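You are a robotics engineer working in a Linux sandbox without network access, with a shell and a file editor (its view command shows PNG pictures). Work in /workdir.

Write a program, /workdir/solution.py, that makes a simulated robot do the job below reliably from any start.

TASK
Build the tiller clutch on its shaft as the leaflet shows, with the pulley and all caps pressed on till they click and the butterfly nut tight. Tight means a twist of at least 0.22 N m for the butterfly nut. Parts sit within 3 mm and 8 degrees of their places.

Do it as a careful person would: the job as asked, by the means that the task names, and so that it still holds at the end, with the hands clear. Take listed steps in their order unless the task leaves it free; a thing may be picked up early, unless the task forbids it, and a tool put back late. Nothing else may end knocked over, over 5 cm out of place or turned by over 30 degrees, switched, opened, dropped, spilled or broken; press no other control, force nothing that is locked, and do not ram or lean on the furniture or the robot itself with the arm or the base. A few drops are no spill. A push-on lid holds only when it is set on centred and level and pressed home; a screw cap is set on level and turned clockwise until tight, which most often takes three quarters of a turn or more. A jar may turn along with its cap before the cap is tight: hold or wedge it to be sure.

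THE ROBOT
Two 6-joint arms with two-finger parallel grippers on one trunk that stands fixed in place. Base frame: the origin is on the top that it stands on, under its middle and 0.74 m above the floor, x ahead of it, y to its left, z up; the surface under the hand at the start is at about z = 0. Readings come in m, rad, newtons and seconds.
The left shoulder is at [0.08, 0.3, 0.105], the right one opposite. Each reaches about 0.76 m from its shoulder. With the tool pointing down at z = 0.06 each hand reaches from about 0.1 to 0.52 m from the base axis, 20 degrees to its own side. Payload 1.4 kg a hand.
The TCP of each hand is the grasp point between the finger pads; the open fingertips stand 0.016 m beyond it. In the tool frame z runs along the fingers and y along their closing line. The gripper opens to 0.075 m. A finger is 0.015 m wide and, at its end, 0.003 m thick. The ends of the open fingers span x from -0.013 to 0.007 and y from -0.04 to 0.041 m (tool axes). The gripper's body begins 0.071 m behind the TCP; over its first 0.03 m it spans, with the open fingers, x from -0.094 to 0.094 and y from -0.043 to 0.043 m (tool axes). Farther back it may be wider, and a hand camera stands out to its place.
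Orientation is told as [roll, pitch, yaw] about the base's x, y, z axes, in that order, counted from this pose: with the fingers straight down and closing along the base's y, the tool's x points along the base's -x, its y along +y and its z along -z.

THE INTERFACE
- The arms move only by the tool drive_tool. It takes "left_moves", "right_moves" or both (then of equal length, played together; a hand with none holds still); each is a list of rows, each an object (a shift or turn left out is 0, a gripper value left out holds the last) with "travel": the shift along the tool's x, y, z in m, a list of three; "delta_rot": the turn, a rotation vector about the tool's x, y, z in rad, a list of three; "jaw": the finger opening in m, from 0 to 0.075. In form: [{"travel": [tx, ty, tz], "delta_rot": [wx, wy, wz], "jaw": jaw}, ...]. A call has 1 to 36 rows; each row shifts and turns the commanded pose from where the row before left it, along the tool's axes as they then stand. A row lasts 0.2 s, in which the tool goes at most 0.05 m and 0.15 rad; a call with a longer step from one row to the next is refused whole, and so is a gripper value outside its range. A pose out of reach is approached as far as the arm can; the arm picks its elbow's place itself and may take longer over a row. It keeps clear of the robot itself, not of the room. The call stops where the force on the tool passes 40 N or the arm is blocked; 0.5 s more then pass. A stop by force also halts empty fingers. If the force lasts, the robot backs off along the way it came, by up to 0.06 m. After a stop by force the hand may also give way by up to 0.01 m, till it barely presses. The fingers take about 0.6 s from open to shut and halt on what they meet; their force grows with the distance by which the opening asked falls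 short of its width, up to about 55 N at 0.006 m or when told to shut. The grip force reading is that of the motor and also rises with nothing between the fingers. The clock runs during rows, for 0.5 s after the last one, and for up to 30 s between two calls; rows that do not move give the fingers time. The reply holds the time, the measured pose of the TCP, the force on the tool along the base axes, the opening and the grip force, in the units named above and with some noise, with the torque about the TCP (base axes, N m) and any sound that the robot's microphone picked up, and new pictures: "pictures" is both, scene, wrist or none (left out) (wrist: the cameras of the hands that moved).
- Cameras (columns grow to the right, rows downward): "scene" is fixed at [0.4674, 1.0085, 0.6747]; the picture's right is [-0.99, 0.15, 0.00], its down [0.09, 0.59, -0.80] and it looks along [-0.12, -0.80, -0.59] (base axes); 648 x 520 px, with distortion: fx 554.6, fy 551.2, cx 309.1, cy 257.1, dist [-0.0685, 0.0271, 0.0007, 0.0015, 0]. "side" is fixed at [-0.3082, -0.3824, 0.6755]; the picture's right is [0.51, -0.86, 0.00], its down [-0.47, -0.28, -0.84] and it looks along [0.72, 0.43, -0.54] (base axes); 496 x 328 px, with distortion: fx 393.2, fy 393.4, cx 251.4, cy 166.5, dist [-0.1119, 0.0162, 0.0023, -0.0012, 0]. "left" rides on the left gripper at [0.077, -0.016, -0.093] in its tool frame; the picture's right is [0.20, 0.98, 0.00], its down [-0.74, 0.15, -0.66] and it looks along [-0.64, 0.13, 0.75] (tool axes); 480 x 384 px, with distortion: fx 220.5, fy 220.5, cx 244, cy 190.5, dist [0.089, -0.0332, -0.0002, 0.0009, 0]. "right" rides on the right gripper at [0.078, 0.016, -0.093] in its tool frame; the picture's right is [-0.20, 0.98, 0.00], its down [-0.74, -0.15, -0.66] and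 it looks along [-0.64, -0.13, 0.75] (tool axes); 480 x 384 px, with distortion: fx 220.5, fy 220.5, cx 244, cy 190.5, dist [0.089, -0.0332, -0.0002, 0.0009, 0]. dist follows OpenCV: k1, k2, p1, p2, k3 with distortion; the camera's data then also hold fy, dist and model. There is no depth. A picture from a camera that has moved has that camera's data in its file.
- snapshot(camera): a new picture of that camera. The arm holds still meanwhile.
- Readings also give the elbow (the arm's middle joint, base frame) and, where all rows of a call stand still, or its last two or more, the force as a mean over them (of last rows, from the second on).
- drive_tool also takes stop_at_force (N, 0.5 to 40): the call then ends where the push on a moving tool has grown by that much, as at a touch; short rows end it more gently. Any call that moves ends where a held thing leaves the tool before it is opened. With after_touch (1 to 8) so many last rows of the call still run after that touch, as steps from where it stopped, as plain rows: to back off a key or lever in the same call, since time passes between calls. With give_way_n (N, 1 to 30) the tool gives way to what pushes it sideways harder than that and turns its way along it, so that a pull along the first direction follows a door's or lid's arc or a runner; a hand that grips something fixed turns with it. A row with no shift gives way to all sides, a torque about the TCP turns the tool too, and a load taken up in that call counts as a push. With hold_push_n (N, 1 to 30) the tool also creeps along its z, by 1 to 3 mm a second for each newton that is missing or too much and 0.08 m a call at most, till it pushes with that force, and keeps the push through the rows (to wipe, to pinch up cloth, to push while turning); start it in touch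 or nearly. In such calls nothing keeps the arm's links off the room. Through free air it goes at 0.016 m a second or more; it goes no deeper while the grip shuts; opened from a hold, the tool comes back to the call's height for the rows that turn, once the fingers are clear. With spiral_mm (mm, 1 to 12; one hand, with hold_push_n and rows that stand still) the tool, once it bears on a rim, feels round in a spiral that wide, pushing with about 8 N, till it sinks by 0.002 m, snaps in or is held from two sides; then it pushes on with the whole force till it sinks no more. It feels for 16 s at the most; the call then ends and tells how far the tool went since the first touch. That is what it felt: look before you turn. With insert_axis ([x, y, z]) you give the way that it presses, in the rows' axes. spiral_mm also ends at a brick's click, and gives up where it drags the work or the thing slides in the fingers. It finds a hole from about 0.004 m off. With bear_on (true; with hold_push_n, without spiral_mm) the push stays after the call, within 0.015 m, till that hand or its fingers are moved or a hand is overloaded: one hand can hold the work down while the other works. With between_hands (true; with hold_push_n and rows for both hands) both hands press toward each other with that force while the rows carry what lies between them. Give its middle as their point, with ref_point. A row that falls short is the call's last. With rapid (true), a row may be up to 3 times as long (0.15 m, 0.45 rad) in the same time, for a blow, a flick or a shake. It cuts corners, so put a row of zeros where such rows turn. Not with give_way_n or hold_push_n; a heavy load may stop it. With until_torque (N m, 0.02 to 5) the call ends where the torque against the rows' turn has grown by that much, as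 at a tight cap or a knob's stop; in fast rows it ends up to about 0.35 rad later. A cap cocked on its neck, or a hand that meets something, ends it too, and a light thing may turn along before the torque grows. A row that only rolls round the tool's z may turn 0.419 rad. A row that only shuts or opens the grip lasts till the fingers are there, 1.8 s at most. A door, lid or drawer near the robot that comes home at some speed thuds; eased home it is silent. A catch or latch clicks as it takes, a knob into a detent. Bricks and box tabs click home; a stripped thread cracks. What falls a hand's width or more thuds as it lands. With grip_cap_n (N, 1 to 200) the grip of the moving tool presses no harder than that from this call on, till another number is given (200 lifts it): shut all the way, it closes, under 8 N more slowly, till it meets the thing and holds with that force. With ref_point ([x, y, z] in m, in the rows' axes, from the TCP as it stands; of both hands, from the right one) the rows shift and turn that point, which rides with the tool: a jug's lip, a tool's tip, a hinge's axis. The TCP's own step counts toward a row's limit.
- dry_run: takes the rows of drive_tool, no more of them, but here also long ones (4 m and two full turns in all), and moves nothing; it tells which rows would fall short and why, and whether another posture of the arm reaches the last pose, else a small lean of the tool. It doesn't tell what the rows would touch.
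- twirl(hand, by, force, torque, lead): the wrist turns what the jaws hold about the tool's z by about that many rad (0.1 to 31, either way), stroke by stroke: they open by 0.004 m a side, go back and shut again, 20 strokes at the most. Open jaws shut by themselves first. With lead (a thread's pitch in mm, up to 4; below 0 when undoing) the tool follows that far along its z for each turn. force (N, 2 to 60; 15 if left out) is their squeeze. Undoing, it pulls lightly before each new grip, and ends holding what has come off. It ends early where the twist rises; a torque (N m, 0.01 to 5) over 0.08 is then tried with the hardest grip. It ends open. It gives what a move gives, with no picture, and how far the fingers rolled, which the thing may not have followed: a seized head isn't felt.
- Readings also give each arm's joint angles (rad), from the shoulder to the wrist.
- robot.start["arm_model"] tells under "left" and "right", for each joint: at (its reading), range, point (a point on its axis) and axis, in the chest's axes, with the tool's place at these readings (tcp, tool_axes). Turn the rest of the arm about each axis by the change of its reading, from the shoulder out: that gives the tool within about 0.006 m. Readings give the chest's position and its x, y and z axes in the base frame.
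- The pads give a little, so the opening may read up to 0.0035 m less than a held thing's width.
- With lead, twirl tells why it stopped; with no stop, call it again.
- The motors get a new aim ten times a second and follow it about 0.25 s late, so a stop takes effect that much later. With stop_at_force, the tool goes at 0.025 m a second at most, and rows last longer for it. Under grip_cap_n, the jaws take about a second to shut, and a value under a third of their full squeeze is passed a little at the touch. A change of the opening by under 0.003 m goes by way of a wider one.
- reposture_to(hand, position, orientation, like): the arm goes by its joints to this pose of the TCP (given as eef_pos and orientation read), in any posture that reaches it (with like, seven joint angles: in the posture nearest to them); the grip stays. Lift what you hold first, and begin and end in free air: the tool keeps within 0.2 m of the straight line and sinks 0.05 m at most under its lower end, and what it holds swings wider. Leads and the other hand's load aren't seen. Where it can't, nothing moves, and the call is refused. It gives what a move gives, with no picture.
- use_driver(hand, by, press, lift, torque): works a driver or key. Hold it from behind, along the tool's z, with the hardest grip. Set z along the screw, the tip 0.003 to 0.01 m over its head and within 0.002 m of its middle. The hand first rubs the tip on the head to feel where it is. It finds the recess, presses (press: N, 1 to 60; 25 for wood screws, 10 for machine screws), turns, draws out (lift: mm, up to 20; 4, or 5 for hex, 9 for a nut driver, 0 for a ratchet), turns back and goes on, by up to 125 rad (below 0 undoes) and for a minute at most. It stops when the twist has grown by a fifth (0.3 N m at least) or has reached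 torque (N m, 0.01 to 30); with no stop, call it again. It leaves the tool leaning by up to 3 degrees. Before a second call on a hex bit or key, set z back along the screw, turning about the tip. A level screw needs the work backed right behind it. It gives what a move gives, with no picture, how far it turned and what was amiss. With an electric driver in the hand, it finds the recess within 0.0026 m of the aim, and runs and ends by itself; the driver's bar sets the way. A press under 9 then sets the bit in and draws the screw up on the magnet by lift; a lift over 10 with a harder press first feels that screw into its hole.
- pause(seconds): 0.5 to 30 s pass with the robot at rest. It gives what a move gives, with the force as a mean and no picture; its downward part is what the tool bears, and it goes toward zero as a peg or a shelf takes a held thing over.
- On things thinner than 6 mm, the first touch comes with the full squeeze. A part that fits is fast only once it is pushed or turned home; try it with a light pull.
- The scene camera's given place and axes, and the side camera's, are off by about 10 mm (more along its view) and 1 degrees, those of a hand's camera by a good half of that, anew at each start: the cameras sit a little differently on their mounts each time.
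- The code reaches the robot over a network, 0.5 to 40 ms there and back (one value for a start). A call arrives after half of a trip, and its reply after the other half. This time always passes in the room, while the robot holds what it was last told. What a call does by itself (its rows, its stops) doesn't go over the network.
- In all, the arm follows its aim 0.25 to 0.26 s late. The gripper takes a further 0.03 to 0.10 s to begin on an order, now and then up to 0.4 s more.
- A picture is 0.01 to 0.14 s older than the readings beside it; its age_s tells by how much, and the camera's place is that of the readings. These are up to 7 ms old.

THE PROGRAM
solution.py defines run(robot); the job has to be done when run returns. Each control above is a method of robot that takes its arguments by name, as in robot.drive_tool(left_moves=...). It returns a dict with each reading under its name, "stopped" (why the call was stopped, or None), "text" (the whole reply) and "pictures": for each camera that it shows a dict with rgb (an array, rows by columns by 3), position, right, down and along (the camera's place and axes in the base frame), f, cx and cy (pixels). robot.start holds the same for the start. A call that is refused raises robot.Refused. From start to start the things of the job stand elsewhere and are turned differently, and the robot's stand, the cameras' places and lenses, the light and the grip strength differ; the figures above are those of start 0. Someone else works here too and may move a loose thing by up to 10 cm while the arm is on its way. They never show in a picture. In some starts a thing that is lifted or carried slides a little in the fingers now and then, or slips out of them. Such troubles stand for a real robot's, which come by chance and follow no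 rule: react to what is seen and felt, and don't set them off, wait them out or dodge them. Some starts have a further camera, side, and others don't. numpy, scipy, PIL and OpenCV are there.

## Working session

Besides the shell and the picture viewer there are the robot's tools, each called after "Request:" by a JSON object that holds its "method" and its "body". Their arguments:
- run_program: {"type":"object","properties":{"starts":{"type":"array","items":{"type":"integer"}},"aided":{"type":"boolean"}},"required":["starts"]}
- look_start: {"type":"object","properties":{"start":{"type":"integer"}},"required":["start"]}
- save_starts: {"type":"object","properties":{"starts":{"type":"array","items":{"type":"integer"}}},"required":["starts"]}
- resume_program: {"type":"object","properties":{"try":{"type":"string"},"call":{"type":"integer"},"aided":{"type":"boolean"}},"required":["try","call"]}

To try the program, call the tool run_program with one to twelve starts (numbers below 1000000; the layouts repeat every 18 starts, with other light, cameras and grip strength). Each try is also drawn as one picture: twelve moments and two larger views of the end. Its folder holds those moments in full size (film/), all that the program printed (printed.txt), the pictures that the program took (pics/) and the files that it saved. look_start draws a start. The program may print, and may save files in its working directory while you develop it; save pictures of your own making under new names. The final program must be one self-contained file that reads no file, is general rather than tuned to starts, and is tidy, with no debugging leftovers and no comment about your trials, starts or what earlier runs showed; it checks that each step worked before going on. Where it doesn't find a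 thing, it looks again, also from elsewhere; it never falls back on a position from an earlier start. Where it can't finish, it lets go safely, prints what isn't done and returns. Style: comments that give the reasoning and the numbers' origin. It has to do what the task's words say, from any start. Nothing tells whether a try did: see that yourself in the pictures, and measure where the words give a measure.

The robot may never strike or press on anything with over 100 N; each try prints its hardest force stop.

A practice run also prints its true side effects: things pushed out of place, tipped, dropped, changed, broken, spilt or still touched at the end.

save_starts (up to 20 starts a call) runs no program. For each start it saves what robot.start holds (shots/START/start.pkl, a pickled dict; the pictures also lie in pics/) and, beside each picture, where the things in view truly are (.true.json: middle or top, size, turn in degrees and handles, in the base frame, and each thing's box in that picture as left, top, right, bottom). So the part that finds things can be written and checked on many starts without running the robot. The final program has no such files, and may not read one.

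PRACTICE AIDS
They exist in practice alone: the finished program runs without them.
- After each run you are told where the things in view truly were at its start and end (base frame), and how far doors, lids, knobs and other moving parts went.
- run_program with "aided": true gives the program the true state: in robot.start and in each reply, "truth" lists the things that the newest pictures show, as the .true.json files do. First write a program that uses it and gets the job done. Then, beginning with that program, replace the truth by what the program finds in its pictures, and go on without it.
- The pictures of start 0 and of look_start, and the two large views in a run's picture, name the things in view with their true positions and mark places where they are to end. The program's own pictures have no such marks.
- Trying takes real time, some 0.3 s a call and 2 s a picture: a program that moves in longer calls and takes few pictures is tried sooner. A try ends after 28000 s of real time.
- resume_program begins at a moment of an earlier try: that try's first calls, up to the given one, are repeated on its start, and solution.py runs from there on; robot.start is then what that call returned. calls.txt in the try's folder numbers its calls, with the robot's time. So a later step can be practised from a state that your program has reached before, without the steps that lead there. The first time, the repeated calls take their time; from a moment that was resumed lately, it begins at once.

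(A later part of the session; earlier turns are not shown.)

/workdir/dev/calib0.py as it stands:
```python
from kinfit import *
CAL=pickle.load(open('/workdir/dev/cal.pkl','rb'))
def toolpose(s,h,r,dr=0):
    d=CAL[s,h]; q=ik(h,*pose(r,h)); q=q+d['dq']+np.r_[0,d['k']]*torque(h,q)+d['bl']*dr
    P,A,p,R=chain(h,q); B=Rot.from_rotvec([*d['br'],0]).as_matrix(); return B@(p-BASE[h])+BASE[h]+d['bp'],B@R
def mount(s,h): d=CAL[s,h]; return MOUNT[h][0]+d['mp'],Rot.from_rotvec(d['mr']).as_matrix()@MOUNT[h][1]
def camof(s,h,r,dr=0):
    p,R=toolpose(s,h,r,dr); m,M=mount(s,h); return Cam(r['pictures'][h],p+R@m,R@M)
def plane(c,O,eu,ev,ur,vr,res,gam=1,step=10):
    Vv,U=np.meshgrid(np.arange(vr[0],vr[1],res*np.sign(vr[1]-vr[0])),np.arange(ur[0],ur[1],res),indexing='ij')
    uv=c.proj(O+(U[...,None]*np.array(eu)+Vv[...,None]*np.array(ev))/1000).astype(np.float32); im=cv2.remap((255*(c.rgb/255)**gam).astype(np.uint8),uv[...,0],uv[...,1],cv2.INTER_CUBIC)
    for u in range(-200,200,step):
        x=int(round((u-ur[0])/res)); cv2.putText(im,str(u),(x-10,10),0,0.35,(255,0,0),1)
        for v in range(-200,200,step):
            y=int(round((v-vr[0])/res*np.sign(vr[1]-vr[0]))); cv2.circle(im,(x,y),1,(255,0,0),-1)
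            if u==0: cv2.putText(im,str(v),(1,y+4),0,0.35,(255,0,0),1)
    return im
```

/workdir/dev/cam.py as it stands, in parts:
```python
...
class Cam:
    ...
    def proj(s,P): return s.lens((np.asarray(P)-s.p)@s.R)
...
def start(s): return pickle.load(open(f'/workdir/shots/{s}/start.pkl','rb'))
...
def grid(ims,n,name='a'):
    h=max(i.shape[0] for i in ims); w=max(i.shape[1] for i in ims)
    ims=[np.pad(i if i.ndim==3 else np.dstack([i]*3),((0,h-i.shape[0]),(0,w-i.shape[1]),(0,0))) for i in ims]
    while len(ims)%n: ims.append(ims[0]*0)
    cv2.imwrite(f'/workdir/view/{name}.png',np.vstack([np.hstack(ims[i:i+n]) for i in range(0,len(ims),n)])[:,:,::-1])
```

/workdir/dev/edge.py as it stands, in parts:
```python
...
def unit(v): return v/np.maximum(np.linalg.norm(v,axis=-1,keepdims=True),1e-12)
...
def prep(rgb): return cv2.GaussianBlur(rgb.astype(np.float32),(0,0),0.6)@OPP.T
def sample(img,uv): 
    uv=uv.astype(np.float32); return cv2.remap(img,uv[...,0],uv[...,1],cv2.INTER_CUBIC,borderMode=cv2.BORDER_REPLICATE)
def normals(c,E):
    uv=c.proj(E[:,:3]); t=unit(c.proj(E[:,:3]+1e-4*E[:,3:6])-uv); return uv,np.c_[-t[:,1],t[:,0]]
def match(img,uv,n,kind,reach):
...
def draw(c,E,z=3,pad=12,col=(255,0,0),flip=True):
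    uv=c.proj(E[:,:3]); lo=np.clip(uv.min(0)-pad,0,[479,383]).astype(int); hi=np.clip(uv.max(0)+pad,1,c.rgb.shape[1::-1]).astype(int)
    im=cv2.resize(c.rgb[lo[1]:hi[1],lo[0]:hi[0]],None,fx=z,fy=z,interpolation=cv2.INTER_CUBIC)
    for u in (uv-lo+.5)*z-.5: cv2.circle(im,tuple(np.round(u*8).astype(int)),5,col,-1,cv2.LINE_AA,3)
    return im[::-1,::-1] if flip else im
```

View /workdir/view/a.png

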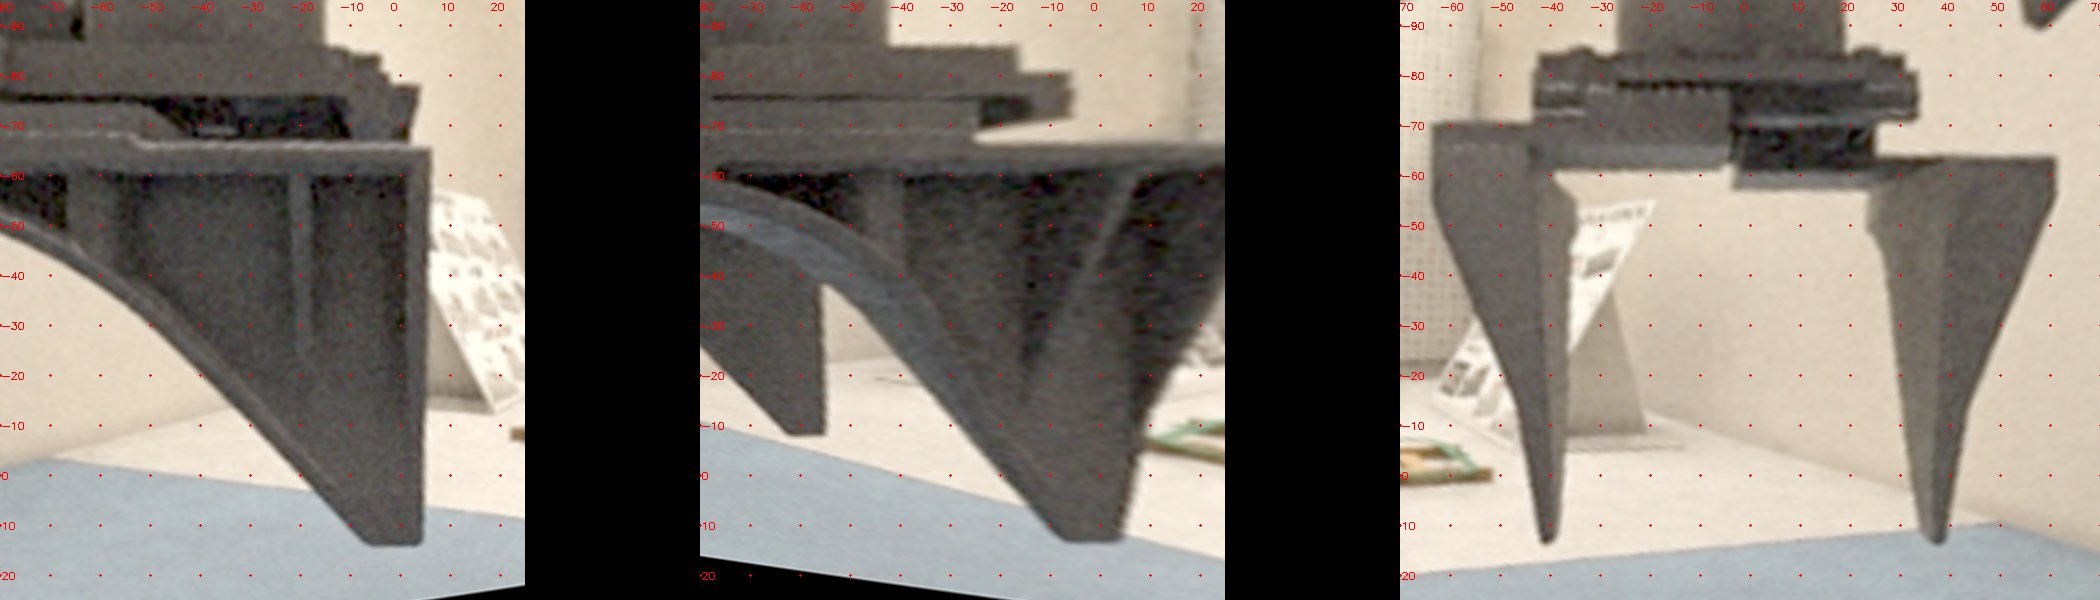

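```bash
cd /workdir/dev; cat > fingfit.py <<'E'
from calib0 import *
# vertices: x, thickness from the inner face, z (mm)
V0=np.array([[4.5,3,13],[5,7,-11],[5,7.5,-13],[6,24,-53],[-7,0,13],[-44,0,-26],[4.5,1.5,14.5]],float)
def fmodel(op,Vx):
    E=[]
    for s in (1,-1):
        P=Vx/1000; P=np.c_[P[:,0],s*(P[:,1]+op/2),P[:,2]]
        for a,b,n,t in ((P[0],P[1],14,1),(P[2],P[3],24,2),(P[5],P[4],24,3),(P[6]-[0,s*.0005,0],P[6]+[0,s*.0005,0],3,4)):
            E.append(seg(*((a,b) if s<0 else (b,a)),DARK,n,0,t))
    E=np.concatenate(E); return np.c_[E,np.arange(len(E))]
def coarse(c,img,E):
    g=cv2.GaussianBlur(np.log(img[...,0]+10),(0,0),1.5); gx=cv2.Sobel(g,-1,1,0); gy=cv2.Sobel(g,-1,0,1); uv,n=normals(c,E)
    D=np.stack(np.meshgrid(*[np.arange(-15,15.1,1.25)]*3),-1).reshape(-1,3)/1000
    u=c.proj(E[None,:,:3]-D[:,None]); s=np.clip((sample(np.dstack([gx,gy]),u)*n).sum(2),-.5,1).mean(1); c.p=c.p+D[s.argmax()]; return s.max()
W=[]; ones=np.ones((384,480),np.uint8)
for s in (11,29):
    for h in ('right','left'):
        W.append(dict(h=h,known=mount(s,h),pics=[(r[h+'_opening'],r['pictures'][h]) for r in log(7,s) if r['tag']=='jaw' and h in r['pictures'] and r[h+'_opening']>0.04]))
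for s in range(20):
    d=start(s)
    for h in ('right','left'): W.append(dict(h=h,s=s,pics=[(d[h+'_opening'],d['pictures'][h])]))
for w in W:
    w['c']=Cam(w['pics'][0][1],*MOUNT[w['h']]); w['imgs']=[prep(p['rgb']) for _,p in w['pics']]; w['sc']=coarse(w['c'],w['imgs'][0],fmodel(.075,V0))
Vx=V0.copy()
for it in range(14):
    A=np.eye(21)/1.5**2; b=(V0-Vx).ravel()/1.5**2; back=[]
    for w in W:
        c=w['c']; Jc=[];Jv=[];r=[];ww=[]
        for (op,_),img in zip(w['pics'],w['imgs']):
            E=fmodel(op,Vx); uv,n=normals(c,E); off,wt=match(img,uv,n,E[:,6],5 if it<4 else 2); P=E[:,:3]
            Jc.append(np.stack([((c.proj(P-1e-6*v)-uv)*n).sum(1)/1e-6 for v in list(np.eye(3))+[np.cross(e,P-c.p) for e in np.eye(3)]],1))
            Jv.append(np.stack([((c.proj(fmodel(op,Vx+1e-3*e.reshape(7,3))[:,:3])-uv)*n).sum(1)/1e-3 for e in np.eye(21)],1)); r.append(off); ww.append(wt/(1+(off/(1.5 if it<6 else .4))**2))
        Jc,Jv,r,ww=map(np.concatenate,(Jc,Jv,r,ww)); p0,R0=w.get('known',MOUNT[w['h']]); Wp=np.diag(np.array([.0002]*3+[.001]*3 if 'known' in w else [.006]*3+[.005]*3)**-2.)
        x=np.r_[c.p-p0,Rot.from_matrix(c.R@R0.T).as_rotvec()]; Hi=np.linalg.inv((Jc.T*ww)@Jc+Wp); g=Jc.T@(ww*r)-Wp@x; B=(Jv.T*ww)@Jc
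        A+=(Jv.T*ww)@Jv-B@Hi@B.T; b+=Jv.T@(ww*r)-B@Hi@g; back.append((c,Hi,g,B)); w['x']=x; w['r']=np.median(np.abs(r)); w['w']=ww.mean(); w['sd']=np.sqrt(np.diag(Hi))
    dv=np.linalg.solve(A,b); Vx+=dv.reshape(7,3)
    for c,Hi,g,B in back:
        d=Hi@(g-B.T@dv); c.p=c.p+d[:3]; c.R=Rot.from_rotvec(d[3:]).as_matrix()@c.R
print(Vx); k=np.r_[[1000]*3,[57.3]*3]
for w in W[:4]: print(w['h'],w['x']*k,w['r'])
X=np.array([w['x']*k for w in W[4:]]); print('mean',X[::2].mean(0),X[1::2].mean(0),'std',X.std(0),'max',np.abs(X).max(0),'sd',W[5]['sd']*k)
print(np.array([w['r'] for w in W]),np.array([w['w'] for w in W]))
grid([draw(w['c'],fmodel(.075,Vx),2) for w in (W[0],W[1],min(W,key=lambda w:w['w']))],3)
E
python3 fingfit.py
```

```text
[[  5.72   3.04  13.01]
 [  5.75   7.31 -10.94]
 [  6.04   7.52 -13.  ]
 [  5.82  24.42 -52.82]
 [ -7.04  -0.24  13.02]
 [-42.87   1.72 -26.93]
 [  6.03   1.5   13.96]]
right [-0.02  0.02 -0.06  0.01  0.02 -0.02] 0.12025729939341545
left [ 0.2   0.07 -0.12  0.03  0.03 -0.05] 0.16332242637872696
right [-0.06 -0.03  0.37 -0.02  0.03  0.  ] 0.10672581195831299
left [-0.21  0.16 -0.09 -0.02 -0.01  0.02] 0.10685942322015762
mean [-0.31  0.1  -1.32 -0.05 -0.07  0.03] [ 0.   -0.91 -2.4  -0.16 -0.03  0.05] std [4.88 3.77 5.57 0.25 0.18 0.12] max [10.84  8.63 14.53  0.72  0.54  0.34] sd [0.27 0.59 0.4  0.14 0.17 0.23]
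[0.12 0.16 0.11 0.11 0.11 0.08 0.1  0.12 0.09 0.15 0.12 0.13 0.16 0.1  0.09 0.09 0.16 0.06 0.05 0.08 0.09 0.1  0.24 0.15 0.08 0.1  0.1  0.14 0.12 0.13 0.09 0.09 0.18
 0.19 0.11 0.16 0.11 0.13 0.07 0.11 0.14 0.13 0.15 0.11] [0.78 0.73 0.81 0.81 0.8  0.85 0.69 0.79 0.84 0.73 0.8  0.76 0.76 0.84 0.76 0.8  0.7  0.86 0.78 0.72 0.85 0.76 0.67 0.68 0.85 0.82 0.82 0.74 0.77 0.61 0.79 0.86 0.62
 0.57 0.77 0.55 0.79 0.74 0.85 0.82 0.75 0.81 0.67 0.75]
```

View /workdir/view/a.png

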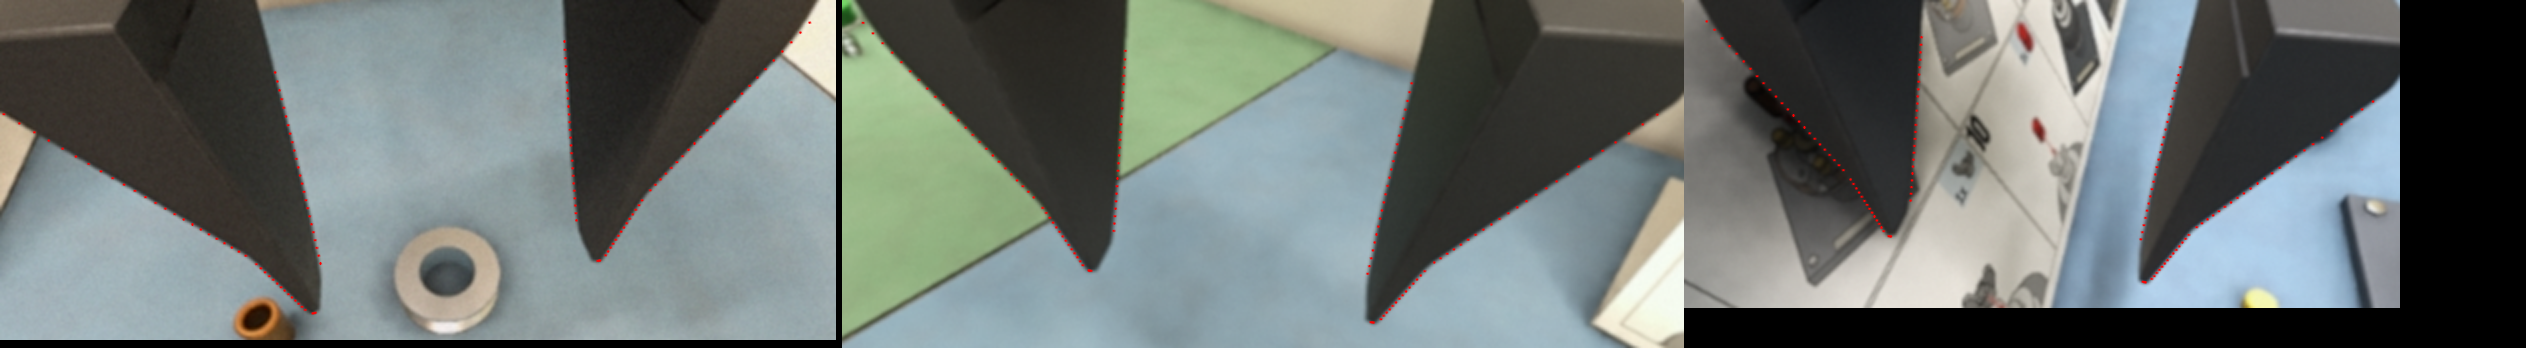

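```bash
cd /workdir/dev; python3 - <<'E'
from calib0 import *
L=log(8); ims=[]; ims2=[]
def get(tag,i):
    r=[r for r in L if r['tag']==tag][i]; t=[t for t in L[0]['truth'] if tag in t['name']][0]
    return camof(29,list(r['pictures'])[0],r),np.array(t['centre'])*[1,1,0],rz(np.radians(t['yaw']))
def side(tag,i,w,h,res):
    c,C,R=get(tag,i); e=unit(np.cross([0,0,1],c.p-C)); print(tag,np.degrees(np.arcsin(unit(c.p-C)[2])))
    return plane(c,C,e,[0,0,1],(-w,w),(h+w*.7,-w*.7),res,0.8,5 if w<30 else 10)
c,C,R=get('shoe',2); ims.append(plane(c,C+[0,0,.013],R[:,0],R[:,1],(-25,25),(40,-40),0.15,0.8,5))
c,C,R=get('nut',1); print((c.p-C)@R); ims.append(plane(c,C,R[:,0],R[:,2],(-28,28),(35,-15),0.12,0.8,5))
c,C,R=get('nut',0); print((c.p-C)@R); ims.append(plane(c,C+[0,0,.01],R[:,0],R[:,1],(-30,30),(25,-25),0.12,0.8,5))
ims.append(side('pulley',1,35,18,0.15))
ims+=[side('drum',0,55,50,0.25),side('thrust',3,25,28,0.12),side('thread',4,14,14,0.07),side('pin cap',4,14,10,0.07)]
grid(ims,4)
E
```

```text
[-0.1  -0.08  0.13]
[-0.16 -0.09  0.1 ]
pulley 32.806519291704646
drum 31.522794403713323
thrust 26.015144003817905
thread 28.9511220387925
pin cap 47.803215881543174
```

View /workdir/view/a.png

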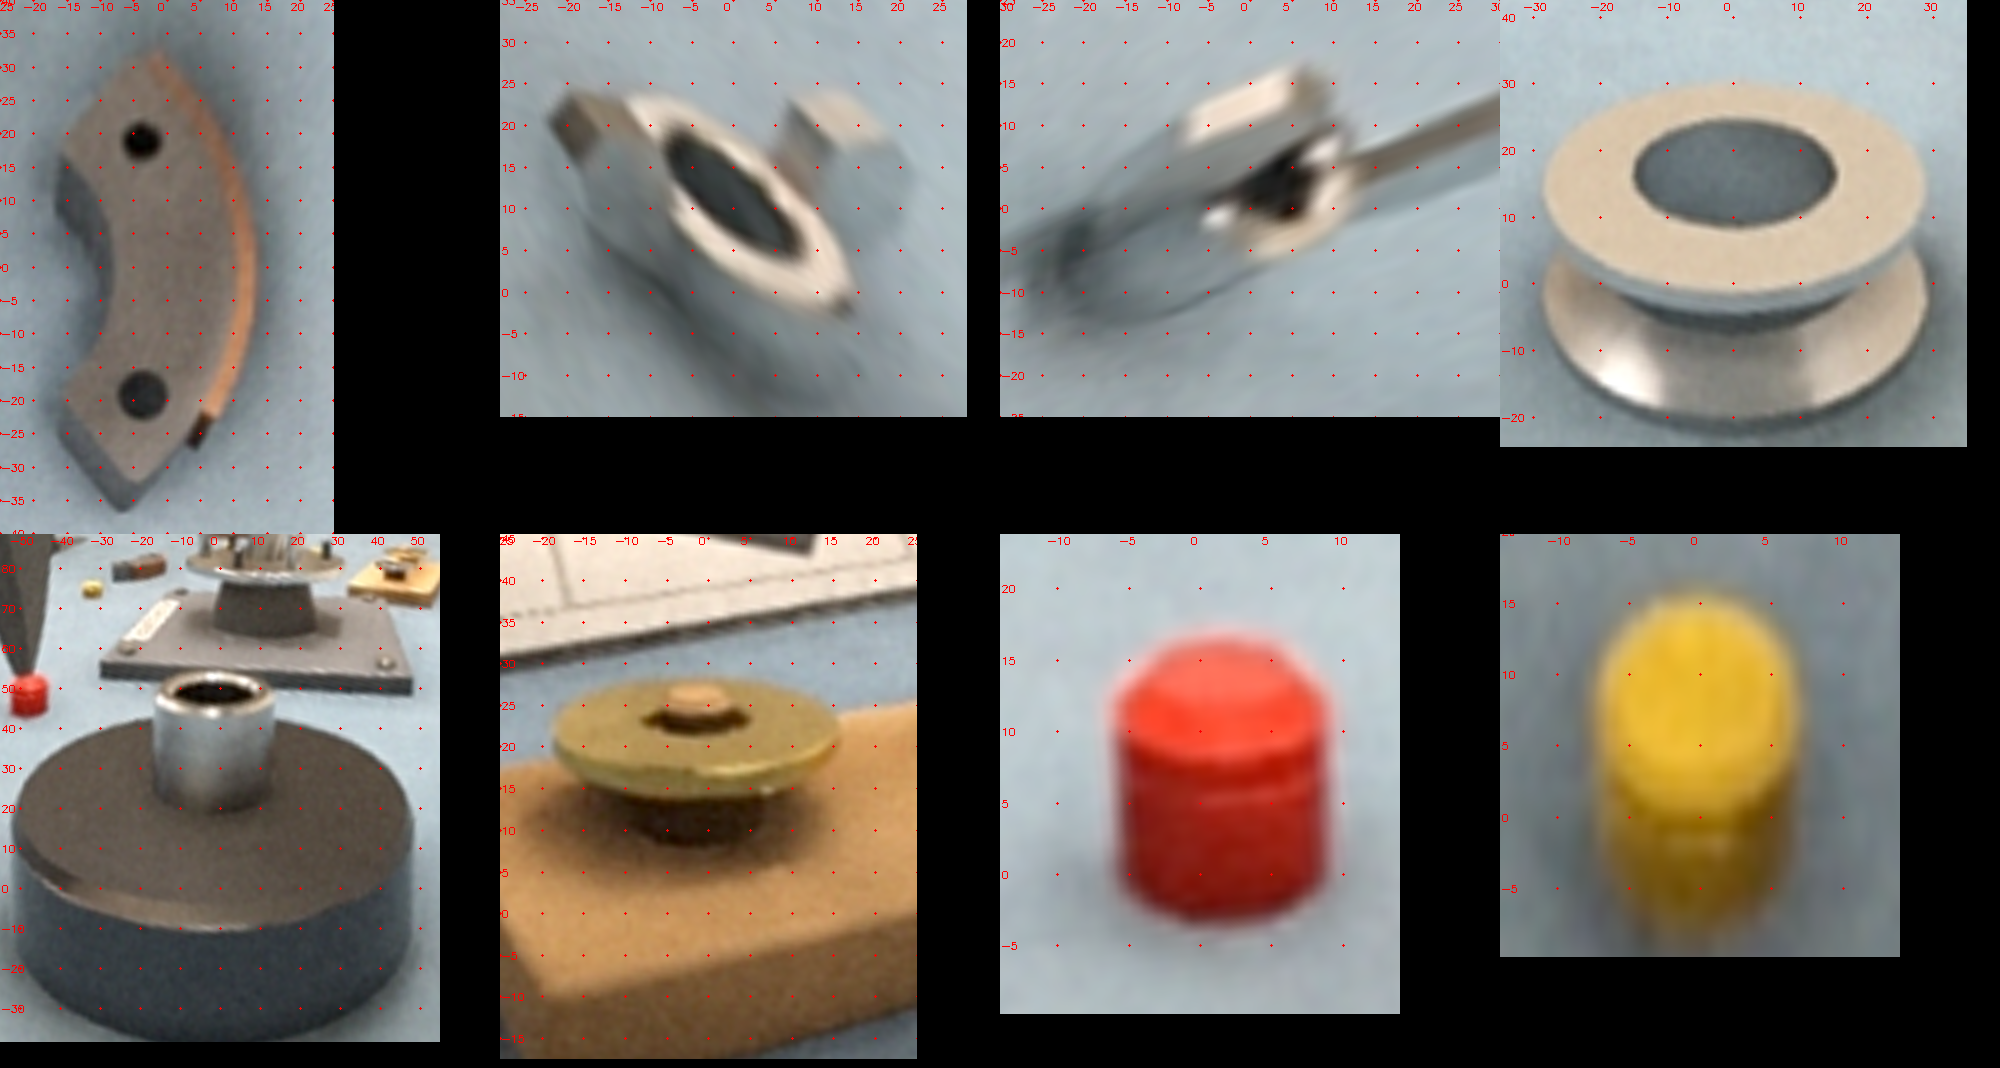

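```bash
cd /workdir; ls; ls dev runs; cat dev/kin.py
```

```text
dev
pics
runs
shots
solution.py
start0
view
dev:
__pycache__
cal.pkl
calib0.py
cam.py
edge.py
fingfit.py
fiterr.py
fix.pkl
fixfit.py
kin.py
kinfit.py
sfm.py
sfm11.pkl
sfm2.py
sfm29.pkl
sfm29b.pkl
survey.py
sweep.py
t1.py
t2.py

runs:
002_start1
003_start3
004_start3
005_start5
006_start11
006_start29
006_start47
007_start11
007_start29
008_start29
009_start29
import numpy as np, pickle, time, cv2
from scipy.spatial.transform import Rotation as Rot
np.set_printoptions(precision=4,suppress=True,linewidth=170)
DOWN=np.diag([-1.,1,-1])
BASE={'left':np.array([0.06,0.3,0.105]),'right':np.array([0.06,-0.3,0.105])}
UPPER=0.264; FORE=np.hypot(0.06,0.245); FORE_A=np.arctan2(0.06,0.245); L45=0.074; TCP=np.array([0.044,0,0.1664])
LO=np.array([-2.58,-1.536,0.035,-1.536,-1.536,-2.06]); HI=np.array([2.58,2.06,3.05,1.536,1.536,2.06])
def rx(a): c,s=np.cos(a),np.sin(a); return np.array([[1,0,0],[0,c,-s],[0,s,c]])
def ry(a): c,s=np.cos(a),np.sin(a); return np.array([[c,0,s],[0,1,0],[-s,0,c]])
def rz(a): c,s=np.cos(a),np.sin(a); return np.array([[c,-s,0],[s,c,0],[0,0,1]])
def fk(h,q):
    R=rz(q[0]); p=BASE[h]+R@[0.02,0,0]
    R=R@ry(q[1]); p=p+R@[0,0,UPPER]
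    R=R@ry(q[2]); p=p+R@[-0.06,0,0.245]
    R=R@ry(q[3]); p=p+R@[0,0,L45]
    R=R@rx(q[4])@rz(q[5])
    return p+R@TCP,R
def ik(h,p,R):
    w=p-R@TCP-BASE[h]
    q1=np.arctan2(w[1],w[0]); M=rz(-q1)@R
    q5=np.arcsin(np.clip(-M[1,2],-1,1)); th=np.arctan2(M[0,2],M[2,2])%(2*np.pi); q6=np.arctan2(M[1,0],M[1,1])
    r=np.hypot(w[0],w[1])-0.02-L45*np.sin(th); z=w[2]-L45*np.cos(th)
    c=(r*r+z*z-UPPER**2-FORE**2)/(2*UPPER*FORE)
    if abs(c)>1: return None
    b=np.arccos(c); q2=np.arctan2(r,z)-np.arctan2(FORE*np.sin(b),UPPER+FORE*c); q3=b+FORE_A
    return np.array([q1,q2,q3,th-q2-q3,q5,q6])
def margin(q):
    return -9 if q is None else min((q-LO).min(),(HI-q).min())
def pose(r,h):
    return np.array(r[h+'_eef_pos']), Rot.from_euler('xyz',r[h+'_orientation']).as_matrix()@DOWN
def joints(r,h):
    a=r[h+'_joint angles']; s=1 if h=='right' else -1
    return np.array([s*a[0],a[1],a[3],a[4],s*(a[5]-np.pi/2),s*a[6]])
def tool(head,tilt,side=0): return rz(head)@ry(-tilt)@rx(side)@DOWN
def rows_along(poses):
    return [{'travel':(R.T@(p1-p)).tolist(),'delta_rot':Rot.from_matrix(R.T@R1).as_rotvec().tolist()} for (p,R),(p1,R1) in zip(poses,poses[1:])]
def line(p,R,p1,R1,step=0.04,ang=0.13):
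    w=Rot.from_matrix(R.T@R1).as_rotvec()
    n=int(max(1,np.ceil(np.linalg.norm(p1-p)/step),np.ceil(np.linalg.norm(w)/ang)))
    return [(p+(p1-p)*i/n,R@Rot.from_rotvec(w*i/n).as_matrix()) for i in range(n+1)]
class Dev:
    def __init__(s,robot):
        s.robot=robot; s.r=robot.start; s.log=[dict(s.r,tag='start')]
    def call(s,name,tag='',**k):
        r=getattr(s.robot,name)(**k); s.r=dict(s.r,**r) if name=='snapshot' else r; s.log.append(dict(s.r,tag=tag,args=k)); return s.r
    def drive(s,h,rows,tag='',pictures='none',**k):
        while len(rows)>36:
            s.call('drive_tool',**{h+'_moves':rows[:30]}); rows=rows[30:]
        return s.call('drive_tool',tag,**{h+'_moves':rows},pictures=pictures,**k)
    def go(s,h,p1,R1,pic='none',tag='',lin=False,step=0.04,quiet=False,**k):
        p1=np.array(p1,float); p,R=pose(s.r,h); q0=joints(s.r,h); q1=ik(h,p1,R1)
        if margin(q1)<0.0: print('unreachable',tag,p1,q1); return False
        if lin: P=line(p,R,p1,R1,step)
        else:
            n=1
            while True:
                P=[(p,R)]+[fk(h,q0+(q1-q0)*(0.5-0.5*np.cos(np.pi*i/n))) for i in range(1,n+1)]
                if all(np.linalg.norm(x['travel'])<step and np.linalg.norm(x['delta_rot'])<0.13 for x in rows_along(P)): break
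                n+=1
        s.drive(h,rows_along(P)+([{}] if not k else []),tag,pic,**k)
        a,A=pose(s.r,h)
        if not quiet or s.r['stopped']: print('go',tag,p1,'err',a-p1,s.r['stopped'],s.r['clock'],s.r[h+'_contact_force'],s.extra())
        return True
    def extra(s):
        return [l for l in s.r['text'].split('\n') if not l.startswith(('left_','right_','clock','chest','stops so')) and 'joints allow' not in l]
    def things(s,name): return [t for t in s.r['truth'] if name in t['name']]
    def save(s): pickle.dump(s.log,open('log.pkl','wb'))
```

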